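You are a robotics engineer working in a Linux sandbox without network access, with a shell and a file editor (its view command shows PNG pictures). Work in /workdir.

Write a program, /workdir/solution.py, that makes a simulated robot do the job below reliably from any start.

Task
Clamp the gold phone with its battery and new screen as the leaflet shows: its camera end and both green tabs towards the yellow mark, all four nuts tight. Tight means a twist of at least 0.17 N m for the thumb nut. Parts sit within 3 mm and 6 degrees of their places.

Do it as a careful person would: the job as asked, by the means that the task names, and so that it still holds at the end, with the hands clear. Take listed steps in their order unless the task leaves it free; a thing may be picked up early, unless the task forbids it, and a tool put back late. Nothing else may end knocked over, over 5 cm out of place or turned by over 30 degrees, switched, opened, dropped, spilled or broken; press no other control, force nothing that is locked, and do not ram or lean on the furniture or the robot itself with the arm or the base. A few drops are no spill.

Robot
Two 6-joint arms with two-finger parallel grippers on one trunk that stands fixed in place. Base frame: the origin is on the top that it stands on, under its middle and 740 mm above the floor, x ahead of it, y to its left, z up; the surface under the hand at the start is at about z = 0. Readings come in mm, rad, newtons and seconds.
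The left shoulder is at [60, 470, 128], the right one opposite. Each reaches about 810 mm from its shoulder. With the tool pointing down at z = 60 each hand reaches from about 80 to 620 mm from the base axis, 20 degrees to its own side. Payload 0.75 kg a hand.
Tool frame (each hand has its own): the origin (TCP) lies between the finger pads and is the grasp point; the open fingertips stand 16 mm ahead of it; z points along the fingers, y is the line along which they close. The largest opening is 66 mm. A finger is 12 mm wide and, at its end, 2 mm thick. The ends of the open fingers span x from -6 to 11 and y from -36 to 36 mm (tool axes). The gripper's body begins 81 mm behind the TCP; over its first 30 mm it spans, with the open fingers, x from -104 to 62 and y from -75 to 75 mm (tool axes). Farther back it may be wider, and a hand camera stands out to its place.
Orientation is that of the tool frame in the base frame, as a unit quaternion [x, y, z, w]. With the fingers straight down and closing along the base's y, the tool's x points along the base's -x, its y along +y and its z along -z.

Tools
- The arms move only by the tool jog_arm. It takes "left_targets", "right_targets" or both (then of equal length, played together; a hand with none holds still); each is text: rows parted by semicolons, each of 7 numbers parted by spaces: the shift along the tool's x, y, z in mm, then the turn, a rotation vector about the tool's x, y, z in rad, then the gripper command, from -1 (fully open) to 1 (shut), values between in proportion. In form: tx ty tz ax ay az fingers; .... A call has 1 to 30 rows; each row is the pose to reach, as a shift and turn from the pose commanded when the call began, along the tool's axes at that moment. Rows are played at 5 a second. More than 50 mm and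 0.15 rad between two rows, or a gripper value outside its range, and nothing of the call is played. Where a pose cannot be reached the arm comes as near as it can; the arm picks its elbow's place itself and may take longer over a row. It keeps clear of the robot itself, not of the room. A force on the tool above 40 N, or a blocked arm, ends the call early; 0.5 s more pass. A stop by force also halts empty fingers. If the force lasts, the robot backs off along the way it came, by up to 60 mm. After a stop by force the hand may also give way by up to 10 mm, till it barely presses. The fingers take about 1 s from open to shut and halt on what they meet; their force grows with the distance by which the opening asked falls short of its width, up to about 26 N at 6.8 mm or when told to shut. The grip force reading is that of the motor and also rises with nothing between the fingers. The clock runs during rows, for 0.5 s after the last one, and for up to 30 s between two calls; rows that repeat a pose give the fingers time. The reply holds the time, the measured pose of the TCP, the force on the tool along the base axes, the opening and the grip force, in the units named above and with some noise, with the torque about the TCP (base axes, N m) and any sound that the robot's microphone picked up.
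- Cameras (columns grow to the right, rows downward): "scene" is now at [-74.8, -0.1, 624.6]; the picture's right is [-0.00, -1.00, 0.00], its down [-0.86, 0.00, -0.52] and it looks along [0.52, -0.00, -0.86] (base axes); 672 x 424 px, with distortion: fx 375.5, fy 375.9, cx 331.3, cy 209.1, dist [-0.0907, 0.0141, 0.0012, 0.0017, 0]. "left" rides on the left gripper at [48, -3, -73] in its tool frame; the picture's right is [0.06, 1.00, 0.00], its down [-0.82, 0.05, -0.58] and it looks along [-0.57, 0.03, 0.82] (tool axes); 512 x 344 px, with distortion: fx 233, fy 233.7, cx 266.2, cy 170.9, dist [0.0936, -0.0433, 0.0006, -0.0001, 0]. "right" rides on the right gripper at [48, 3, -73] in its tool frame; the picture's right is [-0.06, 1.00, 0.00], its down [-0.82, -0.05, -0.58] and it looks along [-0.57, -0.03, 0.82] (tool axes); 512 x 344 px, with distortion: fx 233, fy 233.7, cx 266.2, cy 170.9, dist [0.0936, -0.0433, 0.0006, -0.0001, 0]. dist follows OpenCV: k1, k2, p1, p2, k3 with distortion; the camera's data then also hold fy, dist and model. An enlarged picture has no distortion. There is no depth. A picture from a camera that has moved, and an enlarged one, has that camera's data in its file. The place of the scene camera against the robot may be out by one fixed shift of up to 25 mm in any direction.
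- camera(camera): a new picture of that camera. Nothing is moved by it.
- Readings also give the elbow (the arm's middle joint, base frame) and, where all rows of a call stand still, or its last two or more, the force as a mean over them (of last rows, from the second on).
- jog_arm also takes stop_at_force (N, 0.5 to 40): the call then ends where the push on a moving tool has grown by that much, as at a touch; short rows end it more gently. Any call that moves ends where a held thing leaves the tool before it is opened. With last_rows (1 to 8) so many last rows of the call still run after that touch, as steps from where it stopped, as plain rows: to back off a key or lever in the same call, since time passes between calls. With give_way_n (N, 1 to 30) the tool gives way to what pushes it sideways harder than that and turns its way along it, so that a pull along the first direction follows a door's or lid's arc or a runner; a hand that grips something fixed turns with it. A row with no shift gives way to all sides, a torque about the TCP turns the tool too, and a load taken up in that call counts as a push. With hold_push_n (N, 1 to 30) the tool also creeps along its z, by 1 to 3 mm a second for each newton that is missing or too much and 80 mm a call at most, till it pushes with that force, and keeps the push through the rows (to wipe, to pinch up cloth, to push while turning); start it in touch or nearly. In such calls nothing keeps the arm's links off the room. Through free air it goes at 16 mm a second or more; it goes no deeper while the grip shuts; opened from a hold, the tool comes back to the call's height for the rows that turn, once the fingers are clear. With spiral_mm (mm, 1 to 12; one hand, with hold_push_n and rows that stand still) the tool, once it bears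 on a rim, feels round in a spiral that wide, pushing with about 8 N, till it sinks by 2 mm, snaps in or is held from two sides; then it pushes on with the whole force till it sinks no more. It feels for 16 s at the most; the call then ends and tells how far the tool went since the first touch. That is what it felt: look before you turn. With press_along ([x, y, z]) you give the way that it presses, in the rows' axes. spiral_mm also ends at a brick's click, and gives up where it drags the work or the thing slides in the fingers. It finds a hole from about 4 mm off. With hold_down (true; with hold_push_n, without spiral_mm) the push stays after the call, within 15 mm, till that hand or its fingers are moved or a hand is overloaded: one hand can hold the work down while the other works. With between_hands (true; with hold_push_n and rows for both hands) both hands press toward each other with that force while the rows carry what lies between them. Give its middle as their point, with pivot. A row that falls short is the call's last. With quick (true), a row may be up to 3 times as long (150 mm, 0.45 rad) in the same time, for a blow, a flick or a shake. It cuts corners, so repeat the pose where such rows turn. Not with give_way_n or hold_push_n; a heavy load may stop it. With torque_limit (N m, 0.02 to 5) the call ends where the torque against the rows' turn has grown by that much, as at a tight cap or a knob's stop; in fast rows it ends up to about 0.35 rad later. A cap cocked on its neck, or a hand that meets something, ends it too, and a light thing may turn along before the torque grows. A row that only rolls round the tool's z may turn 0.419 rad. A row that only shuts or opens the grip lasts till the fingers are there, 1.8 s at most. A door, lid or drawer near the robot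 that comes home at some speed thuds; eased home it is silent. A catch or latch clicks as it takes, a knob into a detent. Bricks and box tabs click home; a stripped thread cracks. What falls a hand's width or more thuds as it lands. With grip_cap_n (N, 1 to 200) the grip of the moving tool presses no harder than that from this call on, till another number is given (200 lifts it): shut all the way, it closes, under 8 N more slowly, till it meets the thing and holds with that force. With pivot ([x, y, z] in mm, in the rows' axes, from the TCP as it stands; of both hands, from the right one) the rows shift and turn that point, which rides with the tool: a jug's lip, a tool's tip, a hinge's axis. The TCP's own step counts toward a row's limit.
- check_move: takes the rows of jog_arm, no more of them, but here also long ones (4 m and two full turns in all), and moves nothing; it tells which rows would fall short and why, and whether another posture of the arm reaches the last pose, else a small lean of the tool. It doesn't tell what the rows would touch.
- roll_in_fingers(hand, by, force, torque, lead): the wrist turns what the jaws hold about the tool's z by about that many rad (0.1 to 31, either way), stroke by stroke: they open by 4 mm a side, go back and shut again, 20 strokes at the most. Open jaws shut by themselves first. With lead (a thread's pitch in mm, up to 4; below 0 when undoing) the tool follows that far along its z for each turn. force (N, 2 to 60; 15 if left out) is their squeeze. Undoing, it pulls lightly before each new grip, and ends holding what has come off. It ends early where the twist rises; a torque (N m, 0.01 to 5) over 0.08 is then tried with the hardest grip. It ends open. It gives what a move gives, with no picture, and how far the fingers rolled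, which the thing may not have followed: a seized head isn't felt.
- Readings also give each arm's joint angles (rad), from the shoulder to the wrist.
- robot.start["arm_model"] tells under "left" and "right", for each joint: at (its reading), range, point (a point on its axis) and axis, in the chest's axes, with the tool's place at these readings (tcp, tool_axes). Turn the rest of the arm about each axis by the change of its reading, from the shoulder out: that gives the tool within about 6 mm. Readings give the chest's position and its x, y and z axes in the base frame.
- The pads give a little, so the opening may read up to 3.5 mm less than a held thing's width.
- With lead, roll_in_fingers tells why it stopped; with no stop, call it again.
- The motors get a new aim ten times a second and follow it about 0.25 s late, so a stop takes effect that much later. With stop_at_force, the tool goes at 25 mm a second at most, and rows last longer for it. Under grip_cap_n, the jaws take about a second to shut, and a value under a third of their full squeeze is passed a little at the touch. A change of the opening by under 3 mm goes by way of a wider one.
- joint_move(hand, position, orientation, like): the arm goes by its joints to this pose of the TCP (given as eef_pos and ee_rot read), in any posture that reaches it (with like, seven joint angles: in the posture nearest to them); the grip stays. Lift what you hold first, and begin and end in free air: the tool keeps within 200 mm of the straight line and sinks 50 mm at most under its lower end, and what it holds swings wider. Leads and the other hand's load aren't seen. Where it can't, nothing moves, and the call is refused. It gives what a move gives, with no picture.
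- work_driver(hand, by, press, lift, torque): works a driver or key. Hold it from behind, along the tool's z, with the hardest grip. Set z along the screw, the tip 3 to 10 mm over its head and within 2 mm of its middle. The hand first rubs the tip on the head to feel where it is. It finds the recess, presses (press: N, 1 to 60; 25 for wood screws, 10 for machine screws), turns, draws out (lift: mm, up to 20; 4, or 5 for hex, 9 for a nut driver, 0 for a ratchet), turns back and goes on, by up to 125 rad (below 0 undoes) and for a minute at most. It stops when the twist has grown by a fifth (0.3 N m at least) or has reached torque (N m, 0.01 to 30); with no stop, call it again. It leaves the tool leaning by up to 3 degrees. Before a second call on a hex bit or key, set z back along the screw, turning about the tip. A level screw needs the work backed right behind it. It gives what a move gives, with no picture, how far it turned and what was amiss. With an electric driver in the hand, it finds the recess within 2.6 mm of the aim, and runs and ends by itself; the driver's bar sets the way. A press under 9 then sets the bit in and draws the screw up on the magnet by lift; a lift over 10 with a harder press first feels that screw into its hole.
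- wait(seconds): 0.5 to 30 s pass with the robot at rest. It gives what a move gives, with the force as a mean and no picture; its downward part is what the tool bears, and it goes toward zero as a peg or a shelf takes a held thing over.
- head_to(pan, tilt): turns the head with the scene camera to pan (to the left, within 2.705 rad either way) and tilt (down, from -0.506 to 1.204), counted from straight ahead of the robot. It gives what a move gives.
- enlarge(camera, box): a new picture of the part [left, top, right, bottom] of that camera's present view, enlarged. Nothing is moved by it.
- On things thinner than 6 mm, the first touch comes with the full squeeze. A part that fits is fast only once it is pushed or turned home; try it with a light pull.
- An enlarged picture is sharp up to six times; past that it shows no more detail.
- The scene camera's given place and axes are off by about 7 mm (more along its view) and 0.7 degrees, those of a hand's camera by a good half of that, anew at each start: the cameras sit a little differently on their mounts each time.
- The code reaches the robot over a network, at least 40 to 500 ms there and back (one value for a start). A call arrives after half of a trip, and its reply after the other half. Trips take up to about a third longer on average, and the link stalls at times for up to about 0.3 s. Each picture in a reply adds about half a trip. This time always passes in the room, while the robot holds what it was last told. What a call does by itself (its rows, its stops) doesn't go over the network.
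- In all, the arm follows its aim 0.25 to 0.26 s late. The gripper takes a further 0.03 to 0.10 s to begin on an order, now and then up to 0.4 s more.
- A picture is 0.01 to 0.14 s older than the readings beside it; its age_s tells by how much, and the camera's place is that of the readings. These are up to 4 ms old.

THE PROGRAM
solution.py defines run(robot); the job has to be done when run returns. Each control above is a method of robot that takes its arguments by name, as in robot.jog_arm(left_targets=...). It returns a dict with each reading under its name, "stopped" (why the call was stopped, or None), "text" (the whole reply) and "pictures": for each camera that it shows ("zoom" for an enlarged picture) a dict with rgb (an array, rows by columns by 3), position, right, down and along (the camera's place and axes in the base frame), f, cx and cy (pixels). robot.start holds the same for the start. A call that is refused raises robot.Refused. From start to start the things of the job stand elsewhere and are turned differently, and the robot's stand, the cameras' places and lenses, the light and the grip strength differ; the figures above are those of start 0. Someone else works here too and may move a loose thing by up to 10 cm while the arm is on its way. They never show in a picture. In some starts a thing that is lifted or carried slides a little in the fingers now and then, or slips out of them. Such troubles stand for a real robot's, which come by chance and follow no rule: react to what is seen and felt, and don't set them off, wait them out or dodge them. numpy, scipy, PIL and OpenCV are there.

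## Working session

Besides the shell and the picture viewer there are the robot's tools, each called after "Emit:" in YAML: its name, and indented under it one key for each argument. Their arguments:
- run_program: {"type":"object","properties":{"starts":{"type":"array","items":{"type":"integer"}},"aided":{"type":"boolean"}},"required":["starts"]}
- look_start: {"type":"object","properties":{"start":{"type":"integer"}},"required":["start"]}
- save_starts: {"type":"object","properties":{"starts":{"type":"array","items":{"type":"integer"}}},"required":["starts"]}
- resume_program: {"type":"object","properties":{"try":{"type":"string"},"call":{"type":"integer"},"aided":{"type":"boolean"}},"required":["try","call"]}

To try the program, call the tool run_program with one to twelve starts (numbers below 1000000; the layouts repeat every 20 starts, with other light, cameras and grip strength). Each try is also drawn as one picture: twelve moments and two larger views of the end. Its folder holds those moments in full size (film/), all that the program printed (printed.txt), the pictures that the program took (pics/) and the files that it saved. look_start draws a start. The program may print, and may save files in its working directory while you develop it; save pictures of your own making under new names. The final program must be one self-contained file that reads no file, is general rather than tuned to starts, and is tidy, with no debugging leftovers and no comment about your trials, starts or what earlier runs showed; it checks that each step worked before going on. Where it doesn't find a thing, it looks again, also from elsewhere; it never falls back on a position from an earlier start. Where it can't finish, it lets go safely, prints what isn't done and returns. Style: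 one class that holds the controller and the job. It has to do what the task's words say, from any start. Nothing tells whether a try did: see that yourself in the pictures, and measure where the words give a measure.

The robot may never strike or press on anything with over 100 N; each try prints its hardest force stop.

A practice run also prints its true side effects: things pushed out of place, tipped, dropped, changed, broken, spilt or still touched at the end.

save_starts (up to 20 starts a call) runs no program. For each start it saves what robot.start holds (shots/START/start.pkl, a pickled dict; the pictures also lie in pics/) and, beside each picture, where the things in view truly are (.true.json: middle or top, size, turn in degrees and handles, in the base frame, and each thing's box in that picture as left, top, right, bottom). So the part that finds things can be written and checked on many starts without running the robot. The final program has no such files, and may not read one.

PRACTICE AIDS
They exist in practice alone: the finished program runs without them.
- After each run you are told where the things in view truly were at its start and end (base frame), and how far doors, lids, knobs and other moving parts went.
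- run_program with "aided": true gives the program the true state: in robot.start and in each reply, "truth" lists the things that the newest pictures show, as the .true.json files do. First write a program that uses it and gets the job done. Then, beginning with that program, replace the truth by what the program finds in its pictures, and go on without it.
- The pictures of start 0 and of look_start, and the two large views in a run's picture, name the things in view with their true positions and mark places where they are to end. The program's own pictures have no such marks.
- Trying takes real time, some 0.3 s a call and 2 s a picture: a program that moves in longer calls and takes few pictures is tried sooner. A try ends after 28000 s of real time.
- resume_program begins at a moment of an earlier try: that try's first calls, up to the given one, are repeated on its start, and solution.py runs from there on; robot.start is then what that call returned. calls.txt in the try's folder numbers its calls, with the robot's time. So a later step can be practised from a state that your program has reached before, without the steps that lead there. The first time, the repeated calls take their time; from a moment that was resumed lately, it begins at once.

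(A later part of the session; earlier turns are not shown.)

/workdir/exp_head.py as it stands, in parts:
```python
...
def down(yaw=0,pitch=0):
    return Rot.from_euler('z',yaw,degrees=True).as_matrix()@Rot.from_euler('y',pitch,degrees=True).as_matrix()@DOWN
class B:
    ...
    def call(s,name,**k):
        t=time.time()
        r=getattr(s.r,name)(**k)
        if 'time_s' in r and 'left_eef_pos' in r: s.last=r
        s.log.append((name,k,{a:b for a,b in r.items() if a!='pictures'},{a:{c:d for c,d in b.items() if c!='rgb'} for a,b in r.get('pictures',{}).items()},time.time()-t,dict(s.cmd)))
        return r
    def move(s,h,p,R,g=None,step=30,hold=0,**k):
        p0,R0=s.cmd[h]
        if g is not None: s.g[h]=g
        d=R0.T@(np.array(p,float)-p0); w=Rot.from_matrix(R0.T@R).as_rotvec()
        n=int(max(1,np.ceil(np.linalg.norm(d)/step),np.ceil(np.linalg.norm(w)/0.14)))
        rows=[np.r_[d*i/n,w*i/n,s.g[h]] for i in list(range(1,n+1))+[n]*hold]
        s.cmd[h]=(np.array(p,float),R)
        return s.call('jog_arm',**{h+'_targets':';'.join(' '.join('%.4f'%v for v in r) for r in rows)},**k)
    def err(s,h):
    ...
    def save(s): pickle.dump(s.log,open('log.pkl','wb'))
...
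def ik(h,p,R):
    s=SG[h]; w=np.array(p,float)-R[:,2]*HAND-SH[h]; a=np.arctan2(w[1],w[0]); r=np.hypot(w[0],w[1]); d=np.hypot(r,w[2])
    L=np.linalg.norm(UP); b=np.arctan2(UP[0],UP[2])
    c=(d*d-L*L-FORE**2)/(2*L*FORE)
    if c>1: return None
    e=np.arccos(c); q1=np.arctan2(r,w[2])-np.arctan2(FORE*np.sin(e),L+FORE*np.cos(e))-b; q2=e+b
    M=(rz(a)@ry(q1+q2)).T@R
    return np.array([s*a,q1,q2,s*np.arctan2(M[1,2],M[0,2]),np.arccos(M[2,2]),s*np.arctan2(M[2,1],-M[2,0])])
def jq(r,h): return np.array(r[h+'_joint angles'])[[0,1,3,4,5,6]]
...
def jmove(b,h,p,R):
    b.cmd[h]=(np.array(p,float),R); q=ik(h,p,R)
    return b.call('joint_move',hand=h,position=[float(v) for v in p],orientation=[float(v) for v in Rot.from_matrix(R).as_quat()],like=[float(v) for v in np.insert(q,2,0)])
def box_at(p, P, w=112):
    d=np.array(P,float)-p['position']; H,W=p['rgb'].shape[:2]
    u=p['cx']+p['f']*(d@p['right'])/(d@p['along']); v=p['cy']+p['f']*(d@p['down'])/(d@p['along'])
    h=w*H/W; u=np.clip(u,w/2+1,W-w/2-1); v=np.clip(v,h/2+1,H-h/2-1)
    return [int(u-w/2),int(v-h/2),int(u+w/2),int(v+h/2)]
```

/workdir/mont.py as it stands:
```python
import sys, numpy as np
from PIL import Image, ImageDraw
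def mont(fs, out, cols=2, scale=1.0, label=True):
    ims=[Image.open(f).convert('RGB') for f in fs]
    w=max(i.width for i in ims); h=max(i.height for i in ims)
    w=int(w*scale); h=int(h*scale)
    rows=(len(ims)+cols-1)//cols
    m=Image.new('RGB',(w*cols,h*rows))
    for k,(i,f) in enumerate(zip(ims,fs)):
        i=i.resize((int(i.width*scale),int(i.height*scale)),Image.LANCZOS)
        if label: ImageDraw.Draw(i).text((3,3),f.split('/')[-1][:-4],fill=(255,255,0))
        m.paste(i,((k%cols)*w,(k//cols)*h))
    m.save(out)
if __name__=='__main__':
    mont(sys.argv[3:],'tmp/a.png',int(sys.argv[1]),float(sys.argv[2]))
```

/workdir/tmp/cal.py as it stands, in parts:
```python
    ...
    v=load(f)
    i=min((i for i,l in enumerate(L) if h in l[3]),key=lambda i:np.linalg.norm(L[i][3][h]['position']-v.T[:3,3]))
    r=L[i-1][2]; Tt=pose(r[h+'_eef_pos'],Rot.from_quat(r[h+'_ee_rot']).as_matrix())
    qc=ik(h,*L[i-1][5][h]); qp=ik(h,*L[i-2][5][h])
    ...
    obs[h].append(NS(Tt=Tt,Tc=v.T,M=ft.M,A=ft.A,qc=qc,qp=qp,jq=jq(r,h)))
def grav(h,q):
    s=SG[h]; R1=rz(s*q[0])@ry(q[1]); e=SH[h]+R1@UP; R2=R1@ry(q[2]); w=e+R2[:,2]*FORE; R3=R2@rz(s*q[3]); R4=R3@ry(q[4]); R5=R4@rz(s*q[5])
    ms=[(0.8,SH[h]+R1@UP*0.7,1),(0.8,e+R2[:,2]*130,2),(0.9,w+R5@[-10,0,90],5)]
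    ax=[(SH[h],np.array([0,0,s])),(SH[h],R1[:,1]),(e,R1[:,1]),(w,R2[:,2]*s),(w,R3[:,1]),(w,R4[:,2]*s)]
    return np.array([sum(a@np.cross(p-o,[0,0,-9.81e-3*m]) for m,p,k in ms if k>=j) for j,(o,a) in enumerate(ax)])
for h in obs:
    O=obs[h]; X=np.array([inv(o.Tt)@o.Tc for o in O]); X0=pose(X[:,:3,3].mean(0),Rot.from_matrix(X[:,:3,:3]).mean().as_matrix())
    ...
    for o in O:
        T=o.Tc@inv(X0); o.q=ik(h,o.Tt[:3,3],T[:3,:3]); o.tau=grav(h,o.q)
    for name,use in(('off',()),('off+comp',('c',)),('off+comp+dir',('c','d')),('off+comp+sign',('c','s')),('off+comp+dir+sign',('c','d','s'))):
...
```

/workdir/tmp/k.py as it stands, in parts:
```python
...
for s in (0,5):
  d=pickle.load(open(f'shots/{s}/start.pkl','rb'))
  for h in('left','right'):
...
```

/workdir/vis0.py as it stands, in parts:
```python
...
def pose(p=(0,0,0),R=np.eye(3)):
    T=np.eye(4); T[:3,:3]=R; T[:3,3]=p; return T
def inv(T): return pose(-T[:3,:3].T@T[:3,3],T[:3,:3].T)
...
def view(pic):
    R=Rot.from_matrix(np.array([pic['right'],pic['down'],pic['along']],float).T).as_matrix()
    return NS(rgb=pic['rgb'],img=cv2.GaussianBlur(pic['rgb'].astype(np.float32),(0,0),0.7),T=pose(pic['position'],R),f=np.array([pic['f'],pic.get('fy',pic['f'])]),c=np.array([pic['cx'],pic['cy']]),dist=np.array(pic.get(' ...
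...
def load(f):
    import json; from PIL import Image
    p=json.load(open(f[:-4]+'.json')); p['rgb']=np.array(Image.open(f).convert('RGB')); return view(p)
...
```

Emit:
run_program:
  starts: [0,1,2,3]
  aided: true

```text
start 0: the program ran to its end; ended at 8 s after 9 calls; force stops 0; side effects: none; picture: runs/007_start0/film.png
truly, at the start (base frame, mm): corner stop middle [167.0, 97.0, 14.0], turned -136.0 degrees; corner stop middle [368.0, -148.0, 22.0], turned -116.0 degrees; corner stop middle [435.0, -394.0, 14.0], turned -113.0 degrees; corner stop middle [326.0, -230.0, 22.0], turned -11.0 degrees; silicone mat middle [277.0, 411.0, 19.0], turned -90.0 degrees; blue battery middle [372.0, 256.0, 18.0], turned -90.0 degrees; gold phone body middle [277.0, 256.0, 20.0], turned -90.0 degrees; new screen middle [467.0, 256.0, 18.0], turned -90.0 degrees; foam pad middle [372.0, 411.0, 20.0], turned -90.0 degrees; pressure plate middle [528.0, 479.0, 22.0], turned -118.0 degrees; cross bar middle [205.0, -360.0, 10.0], turned 27.0 degrees; cross bar middle [537.0, -239.0, 11.0], turned 141.0 degrees; buffer ring middle [474.0, -167.0, 13.0], turned -7.0 degrees; buffer ring middle [192.0, -142.0, 5.0], turned -178.0 degrees; buffer ring middle [200.0, -66.0, 5.0], turned -180.0 degrees; buffer ring middle [393.0, -320.0, 13.0], turned 119.0 degrees
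truly, at the end (base frame, mm): corner stop middle [167.0, 97.0, 14.0], turned -136.0 degrees; corner stop middle [368.0, -148.0, 22.0], turned -116.0 degrees; corner stop middle [435.0, -394.0, 14.0], turned -113.0 degrees; corner stop middle [326.0, -230.0, 22.0], turned -11.0 degrees; silicone mat middle [277.0, 411.0, 19.0], turned -90.0 degrees; blue battery middle [372.0, 256.0, 18.0], turned -90.0 degrees; gold phone body middle [277.0, 256.0, 20.0], turned -90.0 degrees; new screen middle [467.0, 256.0, 18.0], turned -90.0 degrees; foam pad middle [372.0, 411.0, 20.0], turned -90.0 degrees; pressure plate middle [528.0, 479.0, 22.0], turned -118.0 degrees; cross bar middle [205.0, -360.0, 10.0], turned 27.0 degrees; cross bar middle [537.0, -239.0, 11.0], turned 141.0 degrees; buffer ring middle [474.0, -167.0, 13.0], turned -7.0 degrees; buffer ring middle [192.0, -142.0, 5.0], turned -178.0 degrees; buffer ring middle [200.0, -66.0, 5.0], turned -180.0 degrees; buffer ring middle [393.0, -320.0, 13.0], turned 119.0 degrees

start 1: the program ran to its end; ended at 7 s after 9 calls; force stops 0; side effects: none; picture: runs/007_start1/film.png
truly, at the start (base frame, mm): corner stop middle [324.0, -246.0, 22.0], turned 119.0 degrees; corner stop middle [338.0, -96.0, 22.0], turned -86.0 degrees; corner stop middle [243.0, -262.0, 22.0], turned 78.0 degrees; corner stop middle [425.0, -284.0, 22.0], turned 92.0 degrees; silicone mat middle [277.0, 411.0, 19.0], turned -90.0 degrees; blue battery middle [372.0, 256.0, 18.0], turned -90.0 degrees; gold phone body middle [277.0, 256.0, 20.0], turned -90.0 degrees; new screen middle [467.0, 256.0, 18.0], turned -90.0 degrees; foam pad middle [372.0, 411.0, 20.0], turned -90.0 degrees; pressure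 plate middle [509.0, 497.0, 21.0], turned 116.0 degrees; cross bar middle [284.0, -157.0, 13.0], turned 160.0 degrees; cross bar middle [532.0, -247.0, 11.0], turned -20.0 degrees; buffer ring middle [377.0, -263.0, 13.0], turned 29.0 degrees; buffer ring middle [182.0, -206.0, 5.0], turned -75.0 degrees; buffer ring middle [353.0, -329.0, 13.0], turned -96.0 degrees; buffer ring middle [263.0, -322.0, 13.0], turned -136.0 degrees
truly, at the end (base frame, mm): corner stop middle [324.0, -246.0, 22.0], turned 119.0 degrees; corner stop middle [338.0, -96.0, 22.0], turned -86.0 degrees; corner stop middle [243.0, -262.0, 22.0], turned 78.0 degrees; corner stop middle [425.0, -284.0, 22.0], turned 92.0 degrees; silicone mat middle [277.0, 411.0, 19.0], turned -90.0 degrees; blue battery middle [372.0, 256.0, 18.0], turned -90.0 degrees; gold phone body middle [277.0, 256.0, 20.0], turned -90.0 degrees; new screen middle [467.0, 256.0, 18.0], turned -90.0 degrees; foam pad middle [372.0, 411.0, 20.0], turned -90.0 degrees; pressure plate middle [509.0, 497.0, 21.0], turned 116.0 degrees; cross bar middle [284.0, -157.0, 13.0], turned 160.0 degrees; cross bar middle [532.0, -247.0, 11.0], turned -20.0 degrees; buffer ring middle [377.0, -263.0, 13.0], turned 29.0 degrees; buffer ring middle [182.0, -206.0, 5.0], turned -75.0 degrees; buffer ring middle [353.0, -329.0, 13.0], turned -96.0 degrees; buffer ring middle [263.0, -322.0, 13.0], turned -136.0 degrees

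start 2: the program ran to its end; ended at 6 s after 10 calls; force stops 0; side effects: none; picture: runs/007_start2/film.png
truly, at the start (base frame, mm): corner stop middle [361.0, -379.0, 22.0], turned -165.0 degrees; corner stop middle [106.0, -107.0, 14.0], turned 29.0 degrees; corner stop middle [453.0, -414.0, 14.0], turned 163.0 degrees; corner stop middle [426.0, -325.0, 22.0], turned 6.0 degrees; silicone mat middle [227.0, 361.0, 19.0], turned -90.0 degrees; blue battery middle [322.0, 206.0, 18.0], turned -90.0 degrees; gold phone body middle [227.0, 206.0, 20.0], turned -90.0 degrees; new screen middle [417.0, 206.0, 18.0], turned -90.0 degrees; foam pad middle [322.0, 361.0, 20.0], turned -90.0 degrees; pressure plate middle [503.0, 351.0, 19.0], turned 62.0 degrees; cross bar middle [378.0, -200.0, 13.0], turned 90.0 degrees; cross bar middle [559.0, -276.0, 5.0], turned -157.0 degrees; buffer ring middle [166.0, 19.0, 8.0], turned -85.0 degrees; buffer ring middle [425.0, 17.0, 13.0], turned 122.0 degrees; buffer ring middle [422.0, -177.0, 13.0], turned -58.0 degrees; buffer ring middle [225.0, -323.0, 13.0], turned 132.0 degrees
truly, at the end (base frame, mm): corner stop middle [361.0, -379.0, 22.0], turned -165.0 degrees; corner stop middle [106.0, -107.0, 14.0], turned 29.0 degrees; corner stop middle [453.0, -414.0, 14.0], turned 163.0 degrees; corner stop middle [426.0, -325.0, 22.0], turned 6.0 degrees; silicone mat middle [227.0, 361.0, 19.0], turned -90.0 degrees; blue battery middle [322.0, 206.0, 18.0], turned -90.0 degrees; gold phone body middle [227.0, 206.0, 20.0], turned -90.0 degrees; new screen middle [417.0, 206.0, 18.0], turned -90.0 degrees; foam pad middle [322.0, 361.0, 20.0], turned -90.0 degrees; pressure plate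 middle [503.0, 351.0, 19.0], turned 62.0 degrees; cross bar middle [378.0, -200.0, 13.0], turned 90.0 degrees; cross bar middle [559.0, -276.0, 5.0], turned -157.0 degrees; buffer ring middle [166.0, 19.0, 8.0], turned -85.0 degrees; buffer ring middle [425.0, 17.0, 13.0], turned 122.0 degrees; buffer ring middle [422.0, -177.0, 13.0], turned -58.0 degrees; buffer ring middle [225.0, -323.0, 13.0], turned 132.0 degrees

start 3: the program ran to its end; ended at 9 s after 11 calls; force stops 0; side effects: none; picture: runs/007_start3/film.png
truly, at the start (base frame, mm): corner stop middle [442.0, -147.0, 22.0], turned -77.0 degrees; corner stop middle [395.0, -414.0, 13.0], turned -179.0 degrees; corner stop middle [449.0, -338.0, 22.0], turned -114.0 degrees; corner stop middle [216.0, -213.0, 22.0], turned 54.0 degrees; silicone mat middle [227.0, 361.0, 19.0], turned -90.0 degrees; blue battery middle [322.0, 206.0, 18.0], turned -90.0 degrees; gold phone body middle [227.0, 206.0, 20.0], turned -90.0 degrees; new screen middle [417.0, 206.0, 18.0], turned -90.0 degrees; foam pad middle [322.0, 361.0, 20.0], turned -90.0 degrees; pressure plate middle [489.0, 348.0, 19.0], turned -70.0 degrees; cross bar middle [278.0, -342.0, 13.0], turned 82.0 degrees; cross bar middle [349.0, -176.0, 13.0], turned -70.0 degrees; buffer ring middle [218.0, 22.0, 13.0], turned 124.0 degrees; buffer ring middle [119.0, -208.0, 5.0], turned 87.0 degrees; buffer ring middle [170.0, -195.0, 9.0], turned 109.0 degrees; buffer ring middle [124.0, -83.0, 5.0], turned 113.0 degrees
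truly, at the end (base frame, mm): corner stop middle [442.0, -147.0, 22.0], turned -77.0 degrees; corner stop middle [395.0, -414.0, 13.0], turned -179.0 degrees; corner stop middle [449.0, -338.0, 22.0], turned -114.0 degrees; corner stop middle [216.0, -213.0, 22.0], turned 54.0 degrees; silicone mat middle [227.0, 361.0, 19.0], turned -90.0 degrees; blue battery middle [322.0, 206.0, 18.0], turned -90.0 degrees; gold phone body middle [227.0, 206.0, 20.0], turned -90.0 degrees; new screen middle [417.0, 206.0, 18.0], turned -90.0 degrees; foam pad middle [322.0, 361.0, 20.0], turned -90.0 degrees; pressure plate middle [489.0, 348.0, 19.0], turned -70.0 degrees; cross bar middle [278.0, -342.0, 13.0], turned 82.0 degrees; cross bar middle [349.0, -176.0, 13.0], turned -70.0 degrees; buffer ring middle [218.0, 22.0, 13.0], turned 124.0 degrees; buffer ring middle [119.0, -208.0, 5.0], turned 87.0 degrees; buffer ring middle [170.0, -195.0, 9.0], turned 109.0 degrees; buffer ring middle [124.0, -83.0, 5.0], turned 113.0 degrees
```

```bash
cd /workdir; ls runs; python3 -c "
import pickle,glob
for f in sorted(glob.glob('runs/*/log.pkl'))[-4:]:
    L=pickle.load(open(f,'rb')); print(f,sum(l[4] for l in L),len(L),len(L[2][2]['truth']))
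"
```

```text
002_start1
003_start5
004_start5
005_start5
006_start5
007_start0
007_start1
007_start2
007_start3
runs/007_start0/log.pkl 15.730427742004395 9 16
runs/007_start1/log.pkl 14.587271451950073 9 16
runs/007_start2/log.pkl 15.807897806167603 10 16
runs/007_start3/log.pkl 18.617003917694092 11 16
```

```bash
cd /workdir && ls -l --time-style=full-iso runs/007_start*/log.pkl runs/007_start*/film.png | awk '{print $7,$9}'; python3 -c "
import pickle,glob
L=pickle.load(open('runs/007_start3/log.pkl','rb'))
for l in L[2:]: print(l[0],[t['name'].split()[-1] for t in l[2].get('truth',[])])
"; python3 mont.py 2 1 runs/007_start3/pics/00[6-9]_zoom.png runs/007_start3/pics/01*_zoom.png
```

```text
00:00:00.000000000 runs/007_start0/film.png
20:14:56.718940648 runs/007_start0/log.pkl
00:00:00.000000000 runs/007_start1/film.png
20:14:55.409258962 runs/007_start1/log.pkl
00:00:00.000000000 runs/007_start2/film.png
20:14:56.629933825 runs/007_start2/log.pkl
00:00:00.000000000 runs/007_start3/film.png
20:14:59.655409244 runs/007_start3/log.pkl
camera ['stop', 'stop', 'stop', 'stop', 'mat', 'battery', 'body', 'screen', 'pad', 'plate', 'bar', 'bar', 'ring', 'ring', 'ring', 'ring']
enlarge ['stop', 'stop', 'stop', 'stop', 'mat', 'battery', 'body', 'screen', 'pad', 'plate', 'bar', 'bar', 'ring', 'ring', 'ring', 'ring']
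enlarge ['stop', 'stop', 'stop', 'stop', 'mat', 'battery', 'body', 'screen', 'pad', 'plate', 'bar', 'bar', 'ring', 'ring', 'ring', 'ring']
enlarge ['stop', 'stop', 'stop', 'stop', 'mat', 'battery', 'body', 'screen', 'pad', 'plate', 'bar', 'bar', 'ring', 'ring', 'ring', 'ring']
enlarge ['stop', 'stop', 'stop', 'stop', 'mat', 'battery', 'body', 'screen', 'pad', 'plate', 'bar', 'bar', 'ring', 'ring', 'ring', 'ring']
enlarge ['stop', 'stop', 'stop', 'stop', 'mat', 'battery', 'body', 'screen', 'pad', 'plate', 'bar', 'bar', 'ring', 'ring', 'ring', 'ring']
enlarge ['stop', 'stop', 'stop', 'stop', 'mat', 'battery', 'body', 'screen', 'pad', 'plate', 'bar', 'bar', 'ring', 'ring', 'ring', 'ring']
enlarge ['stop', 'stop', 'stop', 'stop', 'mat', 'battery', 'body', 'screen', 'pad', 'plate', 'bar', 'bar', 'ring', 'ring', 'ring', 'ring']
enlarge ['stop', 'stop', 'stop', 'stop', 'mat', 'battery', 'body', 'screen', 'pad', 'plate', 'bar', 'bar', 'ring', 'ring', 'ring', 'ring']
```

View /workdir/tmp/a.png

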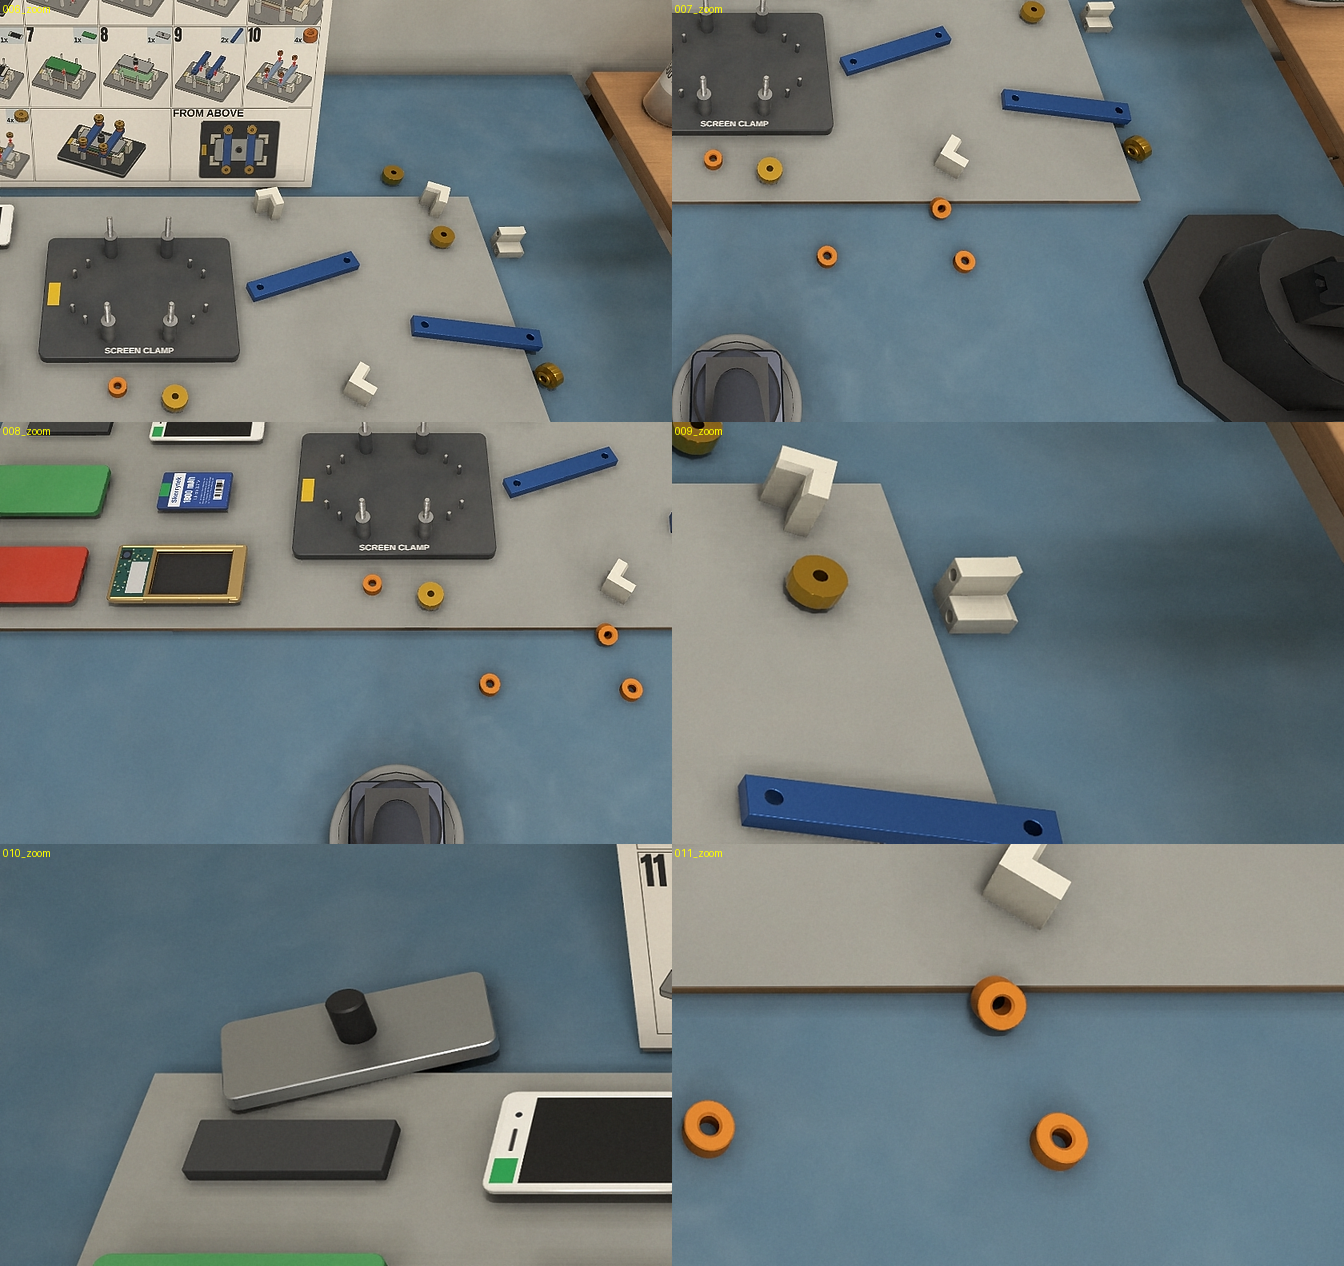

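```bash
cd /workdir && cat exp_head.py > solution.py; cat >> solution.py <<'E'
def run(robot):
    b=B(robot)
    b.call('head_to',pan=0.0,tilt=0.95)
    jmove(b,'right',[330,-480,260],down(0))
    h='left'
    P=np.array([200,40,260.]); d=P-[-69,0,631]; d/=np.linalg.norm(d)
    z=np.array([0,-1.,0]); z-=d*(d@z); z/=np.linalg.norm(z)
    for x in (-d,np.cross(z,d)):
        R=np.c_[x,np.cross(z,x),z]
        print(ik(h,P,R)); jmove(b,h,P,R); b.move(h,P,R,g=0.0,hold=3)
        p=b.call('camera',camera='scene')['pictures']['scene']
        b.call('enlarge',camera='scene',box=box_at(p,P-z*20,112))
        b.call('enlarge',camera='scene',box=box_at(p,P-z*90,330))
    b.move(h,P,R,g=-1,hold=3)
    def look(h,X,yaw,pitch,dist=125,w=130):
        R=down(yaw,pitch); pp=np.array(X)-R@(np.array([48,0,-73])+dist*np.array([-0.26,0,0.966]))
        print(pp,ik(h,pp,R)); jmove(b,h,pp+[0,0,60],R); b.move(h,pp,R,hold=1)
        p=b.call('camera',camera=h)['pictures'][h]
        b.call('enlarge',camera=h,box=box_at(p,X,w))
    look(h,[227,206,24],0,0,170,250); look(h,[227,206,24],90,0,170,250); look(h,[322,206,24],0,0,150,220); look(h,[417,206,24],0,0,170,250);look(h,[489,348,24],0,0,190,250)
    jmove(b,h,[330,480,260],down(0))
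    h='right'
    look(h,[395,-414,13],-90,30,150); look(h,[395,-414,13],0,0,150); look(h,[449,-338,22],0,0,150); look(h,[252,-395,12],0,0,150); look(h,[252,-395,12],90,0,150); look(h,[349,-176,13],20,0,170,250); look(h,[210,-32,15],0,30,150)
    b.save()
E
```

```text
(no output)
```

Emit:
run_program:
  starts: [3]

```text
start 3: the program ran to its end; ended at 73 s after 62 calls; force stops 0; side effects: none; picture: runs/008_start3/film.png
truly, at the start (base frame, mm): corner stop middle [442.0, -147.0, 22.0], turned -77.0 degrees; corner stop middle [395.0, -414.0, 13.0], turned -179.0 degrees; corner stop middle [449.0, -338.0, 22.0], turned -114.0 degrees; corner stop middle [216.0, -213.0, 22.0], turned 54.0 degrees; silicone mat middle [227.0, 361.0, 19.0], turned -90.0 degrees; blue battery middle [322.0, 206.0, 18.0], turned -90.0 degrees; gold phone body middle [227.0, 206.0, 20.0], turned -90.0 degrees; new screen middle [417.0, 206.0, 18.0], turned -90.0 degrees; foam pad middle [322.0, 361.0, 20.0], turned -90.0 degrees; pressure plate middle [489.0, 348.0, 19.0], turned -70.0 degrees; cross bar middle [278.0, -342.0, 13.0], turned 82.0 degrees; cross bar middle [349.0, -176.0, 13.0], turned -70.0 degrees; buffer ring middle [218.0, 22.0, 13.0], turned 124.0 degrees; buffer ring middle [119.0, -208.0, 5.0], turned 87.0 degrees; buffer ring middle [170.0, -195.0, 9.0], turned 109.0 degrees; buffer ring middle [124.0, -83.0, 5.0], turned 113.0 degrees
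truly, at the end (base frame, mm): corner stop middle [442.0, -147.0, 22.0], turned -77.0 degrees; corner stop middle [395.0, -414.0, 13.0], turned -179.0 degrees; corner stop middle [449.0, -338.0, 22.0], turned -114.0 degrees; corner stop middle [216.0, -213.0, 22.0], turned 54.0 degrees; silicone mat middle [227.0, 361.0, 19.0], turned -90.0 degrees; blue battery middle [322.0, 206.0, 18.0], turned -90.0 degrees; gold phone body middle [227.0, 206.0, 20.0], turned -90.0 degrees; new screen middle [417.0, 206.0, 18.0], turned -90.0 degrees; foam pad middle [322.0, 361.0, 20.0], turned -90.0 degrees; pressure plate middle [489.0, 348.0, 19.0], turned -70.0 degrees; cross bar middle [278.0, -342.0, 13.0], turned 82.0 degrees; cross bar middle [349.0, -176.0, 13.0], turned -70.0 degrees; buffer ring middle [218.0, 22.0, 13.0], turned 124.0 degrees; buffer ring middle [119.0, -208.0, 5.0], turned 87.0 degrees; buffer ring middle [170.0, -195.0, 9.0], turned 109.0 degrees; buffer ring middle [124.0, -83.0, 5.0], turned 113.0 degrees
[ 1.06 -0.16  2.29  2.32  0.65  0.04]
[ 1.06 -0.16  2.29  2.32  0.65  1.61]
[230.8  206.   115.22] [ 1.   -0.07  2.04 -0.    1.17  1.  ]
[227.   209.8  115.22] [ 1.   -0.09  2.06 -0.    1.17  2.57]
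[331.  206.   95.9] [ 0.77  0.15  1.83 -0.    1.16  0.77]
[420.8  206.   115.22] [ 0.63  0.34  1.48 -0.    1.32  0.63]
[487.6  348.   134.54] [ 0.28  0.32  1.45 -0.    1.37  0.28]
[ 395.   -457.74   70.77] [-0.26  0.14  2.04  0.55  1.16  1.04]
[ 404.  -414.    84.9] [0.16 0.08 1.97 0.   1.09 0.16]
[ 458.  -338.    93.9] [0.32 0.28 1.66 0.   1.21 0.32]
[ 261.  -395.    83.9] [ 0.36 -0.35  2.43  0.    1.06  0.36]
[ 252.  -386.    83.9] [ 0.41 -0.37  2.45  0.    1.06 -1.16]
[ 352.57 -174.7   104.22] [0.79 0.25 1.66 0.   1.23 0.44]
[253.74 -32.    72.77] [0.98 0.69 1.13 0.43 1.62 0.94]
```

```bash
cd /workdir && ls runs/008_start3/pics/*zoom.png | tr '\n' ' '; python3 mont.py 2 1 $(ls runs/008_start3/pics/*zoom.png | head -4); cp tmp/a.png tmp/b.png;  python3 mont.py 3 1 $(ls runs/008_start3/pics/*zoom.png | tail -n +5)
```

```text
runs/008_start3/pics/007_zoom.png runs/008_start3/pics/008_zoom.png runs/008_start3/pics/012_zoom.png runs/008_start3/pics/013_zoom.png runs/008_start3/pics/019_zoom.png runs/008_start3/pics/024_zoom.png runs/008_start3/pics/029_zoom.png runs/008_start3/pics/033_zoom.png runs/008_start3/pics/038_zoom.png runs/008_start3/pics/044_zoom.png runs/008_start3/pics/049_zoom.png runs/008_start3/pics/053_zoom.png runs/008_start3/pics/058_zoom.png runs/008_start3/pics/063_zoom.png runs/008_start3/pics/067_zoom.png runs/008_start3/pics/072_zoom.png 
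```

View /workdir/tmp/b.png

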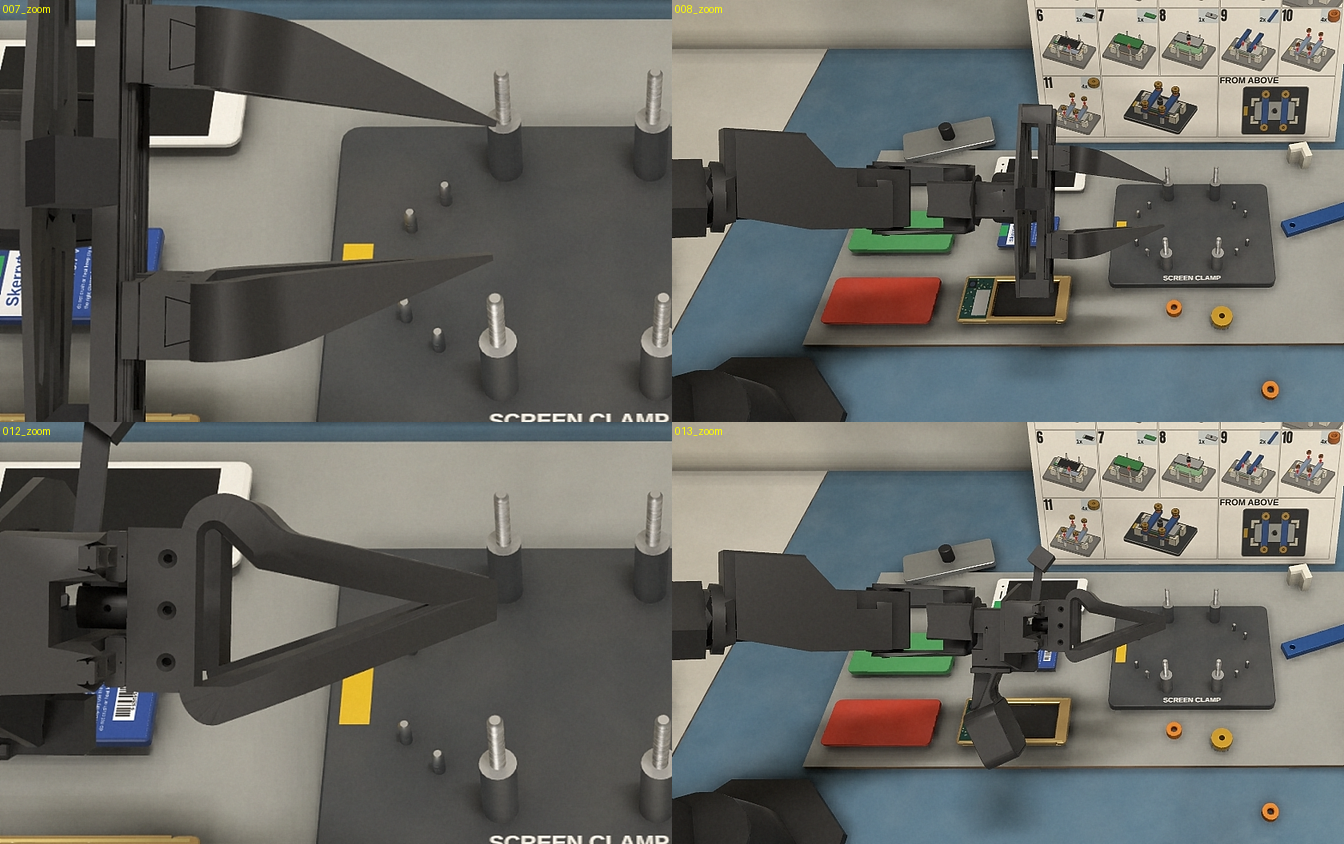

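View /workdir/tmp/a.png

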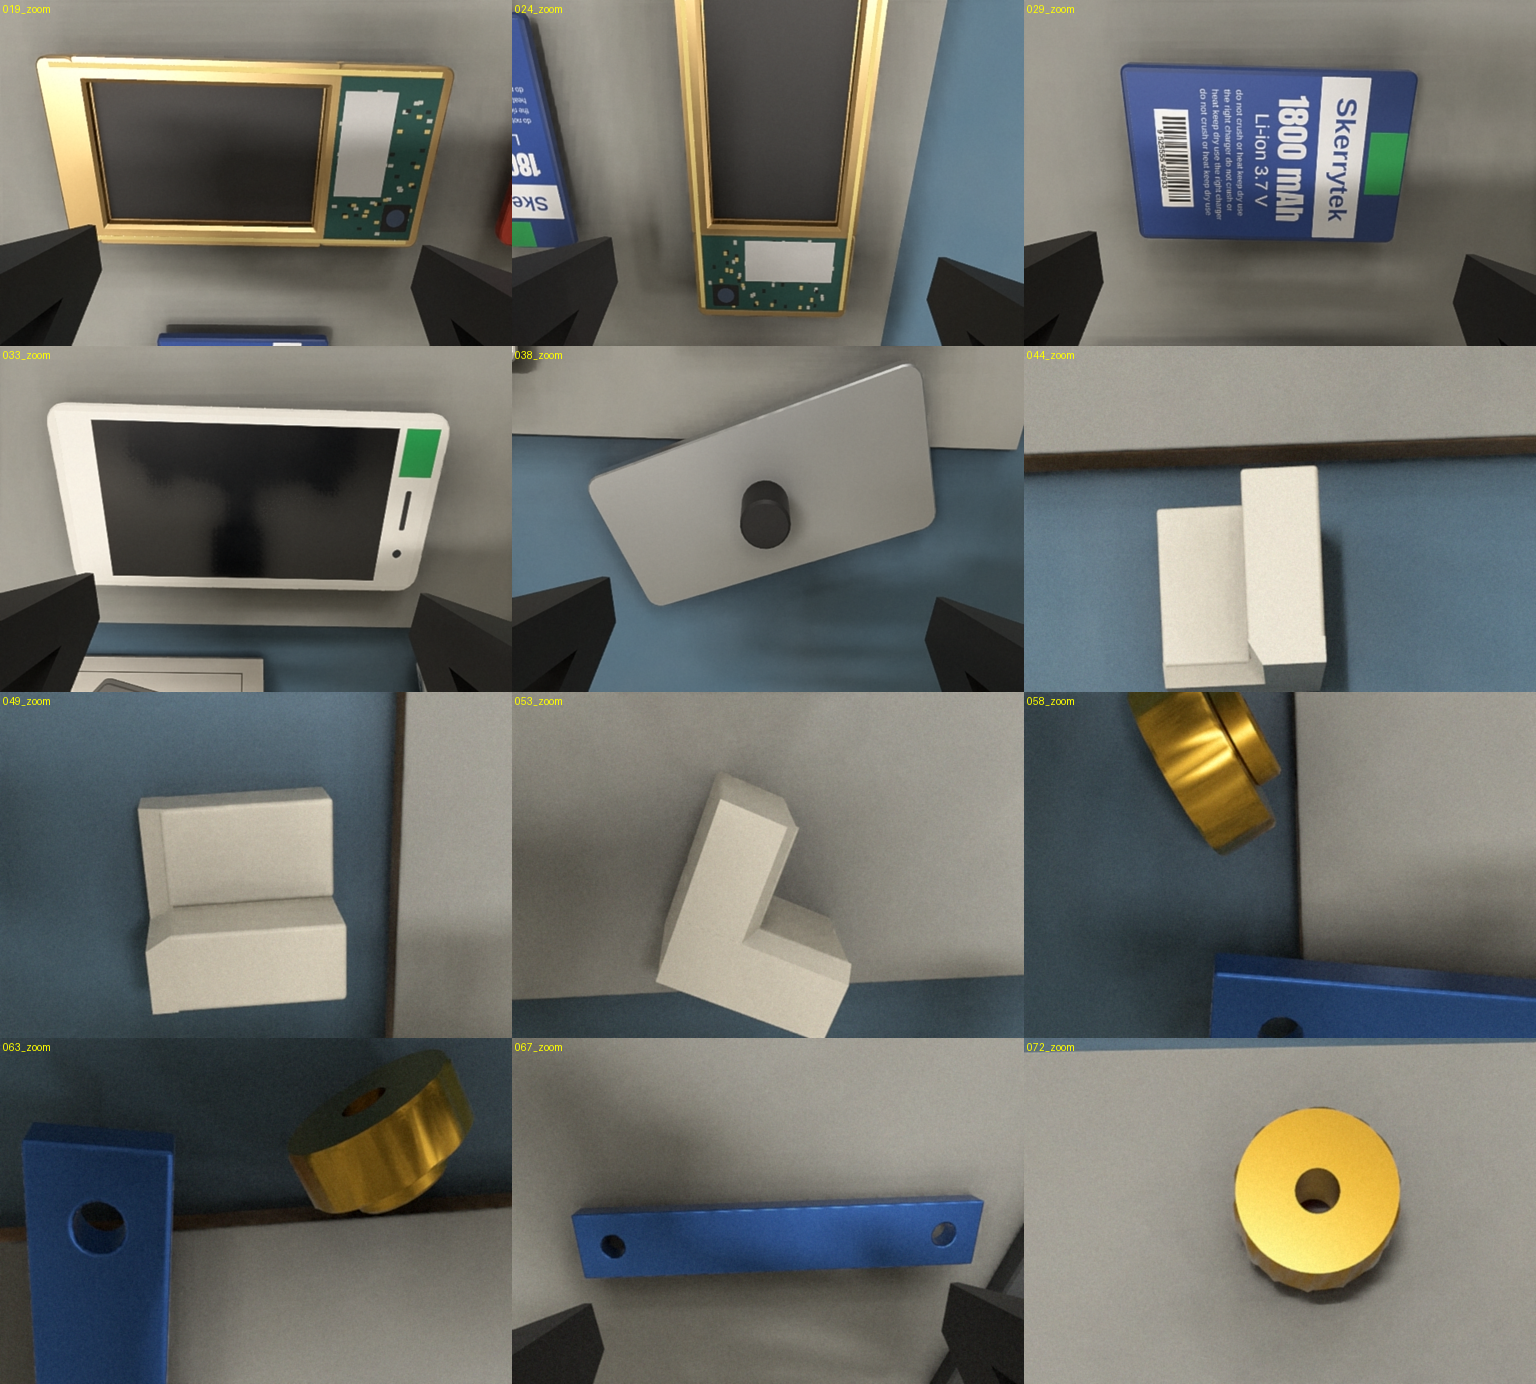

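```bash
cd /workdir
cat > tmp/m.py <<'E'
import sys; sys.path.insert(0,'.')
from vis0 import *
exec(open('exp_head.py').read())
src=open('tmp/cal.py').read(); exec(src[src.index('def grav'):src.index('for h in obs')])
for h in('left','right'):
    X=[]
    for s in range(20):
        d=pickle.load(open(f'shots/{s}/start.pkl','rb')); v=view(d['pictures'][h])
        D=inv(pose(d[h+'_eef_pos'],Rot.from_quat(d[h+'_ee_rot']).as_matrix()))@v.T; X.append(np.r_[D[:3,3],Rot.from_matrix(D[:3,:3]).as_rotvec()*1e3])
    print(h,np.mean(X,0),np.std(X,0))
for run in('006_start5','008_start3'):
  L=pickle.load(open(f'runs/{run}/log.pkl','rb'))
  for h in('left','right'):
    D=[]
    for i,l in enumerate(L[1:],1):
        if l[0]=='jog_arm' and h+'_targets' in l[1]:
            qc=ik(h,*l[5][h]); qp=ik(h,*L[i-1][5][h]); 
            if abs(qc-qp).max()<0.1: continue
            D.append((qc-qp,jq(l[2],h)-qc,grav(h,qc)))
    D=np.array(D)
    for j in range(6):
        ok=abs(D[:,0,j])>0.03; s=np.sign(D[ok,0,j]); e=D[ok,1,j]*1e3; t=D[ok,2,j]
        if run[2]=='8':
            if j in(1,2): print(run,h,j,[(round(a,1),int(b),round(c)) for a,b,c in zip(t.tolist(),s,e.tolist())])
            continue
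        A=np.c_[t,-s]; x=np.linalg.lstsq(A,e,rcond=None)[0]; print(run,h,j,x,(e-A@x).std().round(1))
import json
def atz(j,u,v,z):
    c=json.load(open(j)); d=np.array(c['right'])*(u-c['cx'])/c['f']+np.array(c['down'])*(v-c['cy'])/c['f']+np.array(c['along']); o=np.array(c['position']); return (o+d*(z-o[2])/d[2])[:2]
j='runs/007_start3/pics/007_zoom.json'
print('ring(124,-83)',atz(j,827-672,255,10),'pole',atz(j,737-672,334,5),atz(j,801-672,398,5),atz(j,781-672,352,30),'base',[atz(j,u-672,v,15) for u,v in((1184,215),(1278,215),(1145,282),(1184,385))],'board',atz(j,1140-672,201,8),atz('runs/007_start3/pics/006_zoom.json',469,197,8))
j='runs/007_start3/pics/010_zoom.json'; print('board',atz(j,155,1074-844,8),'leaf',atz(j,640,1048-844,2),atz('runs/007_start3/pics/006_zoom.json',311,186,2), 'riser',[atz(j,u,v-844,16) for u,v in((200,1120),(400,1120),(183,1171))])
E
python3 tmp/m.py
```

```text
left [  47.69   -2.89  -72.99 -490.49 -461.51 1459.64] [0.35 0.29 0.16 1.35 1.23 1.18]
right [  47.7     2.75  -73.77 -469.24 -498.   1574.31] [0.34 0.37 0.15 1.24 1.33 1.15]
006_start5 left 0 [0.  5.4] 1.3
006_start5 left 1 [ 2.54 13.27] 2.6
006_start5 left 2 [2.92 9.54] 4.0
006_start5 left 3 [6.81 2.52] 2.2
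006_start5 left 4 [-12.31   2.79] 3.3
006_start5 left 5 [-20.36   5.6 ] 3.0
006_start5 right 0 [0.   5.23] 1.7
006_start5 right 1 [ 2.6  14.22] 3.5
006_start5 right 2 [2.68 9.67] 6.5
006_start5 right 3 [8. 3.] 2.7
006_start5 right 4 [5.17 2.38] 4.3
006_start5 right 5 [-107.67    6.73] 2.5
008_start3 left 1 [(4.3, 1, 6), (4.0, 1, 2), (5.7, 1, 3), (7.1, 1, 9)]
008_start3 left 2 [(3.4, 1, 5), (3.3, 1, 1), (3.4, 1, 4), (3.6, 1, 1), (3.7, 1, 0)]
008_start3 right 1 [(5.2, 1, 7), (5.2, 1, 6), (6.6, 1, 10), (2.2, 1, 0), (2.1, 1, 2), (6.5, 1, 4), (8.6, 1, 5)]
008_start3 right 2 [(2.9, 1, -4), (3.3, 1, -3), (3.5, 1, -4), (3.3, 1, -1), (3.2, 1, 0), (3.5, 1, 4), (3.4, 1, 1)]
ring(124,-83) [141.74 -85.25] pole [73.53 -1.56] [ 23.13 -54.77] [ 53.76 -37.95] base [array([ 178.51, -428.34]), array([ 178.49, -518.05]), array([ 115.41, -368.87]), array([  31.25, -371.49])] board [ 195.65 -395.72] [ 494.64 -399.45]
board [494.04 454.26] leaf [516.75 222.06] [ 518.39 -212.29] riser [array([457.75, 417.98]), array([457.72, 323.52]), array([426.88, 416.54])]
```

```bash
cd /workdir && cat > tmp/m2.py <<'E'
import sys; sys.path.insert(0,'.')
from vis0 import *
exec(open('exp_head.py').read())
L=pickle.load(open('runs/005_start5/log.pkl','rb'))
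for l in L[-7:]: print(l[0],l[2].get('right_eef_pos'),l[2].get('right_ee_rot'),[(p['position'],p['along']*1e2) for p in l[3].values()])
print([l[2]['left_eef_pos'] for l in L if 'left_eef_pos' in l[2]][::9])
E
python3 tmp/m2.py; sed -e 's/o.q=ik(h,o.Tt\[:3,3\],T\[:3,:3\])/o.q=ik(h,T[:3,3],T[:3,:3])/' -e "s/(('off',()),.*('c','d','s'))):/(('off',()),('off+comp',('c',)),('off+comp+dir',('c','d'))):/" tmp/cal.py > tmp/cal2.py; python3 tmp/cal2.py | grep -v tau
```

```text
jog_arm [383.9, -38.3, 110.4] [0.875, 0.484, -0.008, 0.007] []
camera None None [(array([412.1,   1.6, 183.4]), array([-34.  , -48.59, -80.52]))]
jog_arm [383.8, -38.4, 110.5] [0.875, 0.484, -0.008, 0.007] []
camera None None [(array([412. ,   1.5, 183.5]), array([-34.03, -48.62, -80.49]))]
jog_arm [383.8, -38.3, 110.7] [0.875, 0.484, -0.008, 0.007] []
camera None None [(array([412. ,   1.5, 183.7]), array([-34.02, -48.59, -80.51]))]
enlarge None None [(array([412. ,   1.5, 183.7]), array([-34.02, -48.59, -80.52]))]
[[305.3, 288.5, 343.5], [305.1, 288.5, 343.3], [305.1, 288.5, 343.3], [305.0, 288.5, 343.3], [305.0, 288.5, 343.4], [304.9, 288.5, 343.4], [304.9, 288.5, 343.5], [304.9, 288.5, 343.5], [304.9, 288.5, 343.5], [304.9, 288.5, 343.5]]
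left mount [ 47.55  -2.78 -73.05] [0.31 0.29 0.16] [-0.4893179155393868, -0.4608855603311336, 1.4594387093995944]
off rms [0.18 0.25 0.29] [0.08 0.06 0.07] 
   off [ 17.45   7.12   0.34 -66.25 -27.45 -17.94] comp [ 0.  0.  0.  0. -0. -0.] dir [-0.  0. -0.  0. -0. -0.] sign [-0. -0. -0.  0. -0.  0.] 
   mount [-4.8   2.19 -0.45] [-0.1  -0.18  0.03] clamp [6.52 1.46 0.77]
off+comp rms [0.17 0.26 0.28] [0.08 0.06 0.07] 
   off [ 17.56   6.06 -11.09 -66.28 -27.1  -17.87] comp [ 0.    0.13  2.99  0.51  0.58 -0.03] dir [ 0.  0. -0.  0. -0. -0.] sign [-0. -0. -0. -0.  0.  0.] 
   mount [-4.83  2.21 -0.21] [-0.11 -0.18  0.03] clamp [6.54 1.41 0.66]
off+comp+dir rms [0.18 0.24 0.27] [0.08 0.06 0.08] 
   off [ 18.07   5.87  -9.59 -66.74 -27.23 -17.38] comp [-0.    0.16  2.66  0.9   0.41  0.74] dir [-0.3  -0.35 -0.43 -0.35 -0.36 -0.41] sign [-0.  0.  0.  0.  0.  0.] 
   mount [-4.84  2.22 -0.26] [-0.09 -0.18  0.03] clamp [6.41 1.37 0.65]
right mount [ 47.82   2.74 -73.68] [0.32 0.3  0.26] [-0.4689972698423357, -0.4982419312116711, 1.5743004274652808]
off rms [0.19 0.21 0.28] [0.09 0.07 0.05] 
   off [ -2.46   1.38 -10.83  22.99 -22.41  21.73] comp [ 0. -0.  0. -0.  0. -0.] dir [-0. -0. -0.  0.  0. -0.] sign [ 0. -0. -0.  0.  0. -0.] 
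   mount [-2.76 -1.56  1.02] [-0.05 -0.39  0.03] clamp [3.64 0.52 1.31]
off+comp rms [0.2  0.18 0.28] [0.09 0.08 0.04] 
   off [ -2.35   3.77   0.15  22.98 -22.52  21.8 ] comp [-0.   -0.16 -3.59  2.01 10.37  1.14] dir [ 0. -0. -0. -0.  0.  0.] sign [ 0. -0.  0.  0. -0.  0.] 
   mount [-2.83 -1.55  1.71] [-0.06 -0.4   0.03] clamp [3.79 0.92 0.95]
off+comp+dir rms [0.19 0.18 0.26] [0.1  0.08 0.04] 
   off [ -1.99   5.14  -2.78  22.9  -22.48  22.21] comp [ 0.   -0.28 -2.94  1.42 10.21  0.55] dir [-0.06  0.19  0.04 -0.2   0.    0.13] sign [ 0. -0. -0.  0. -0.  0.] 
   mount [-2.83 -1.55  1.66] [-0.06 -0.4   0.03] clamp [3.67 1.08 0.92]
```

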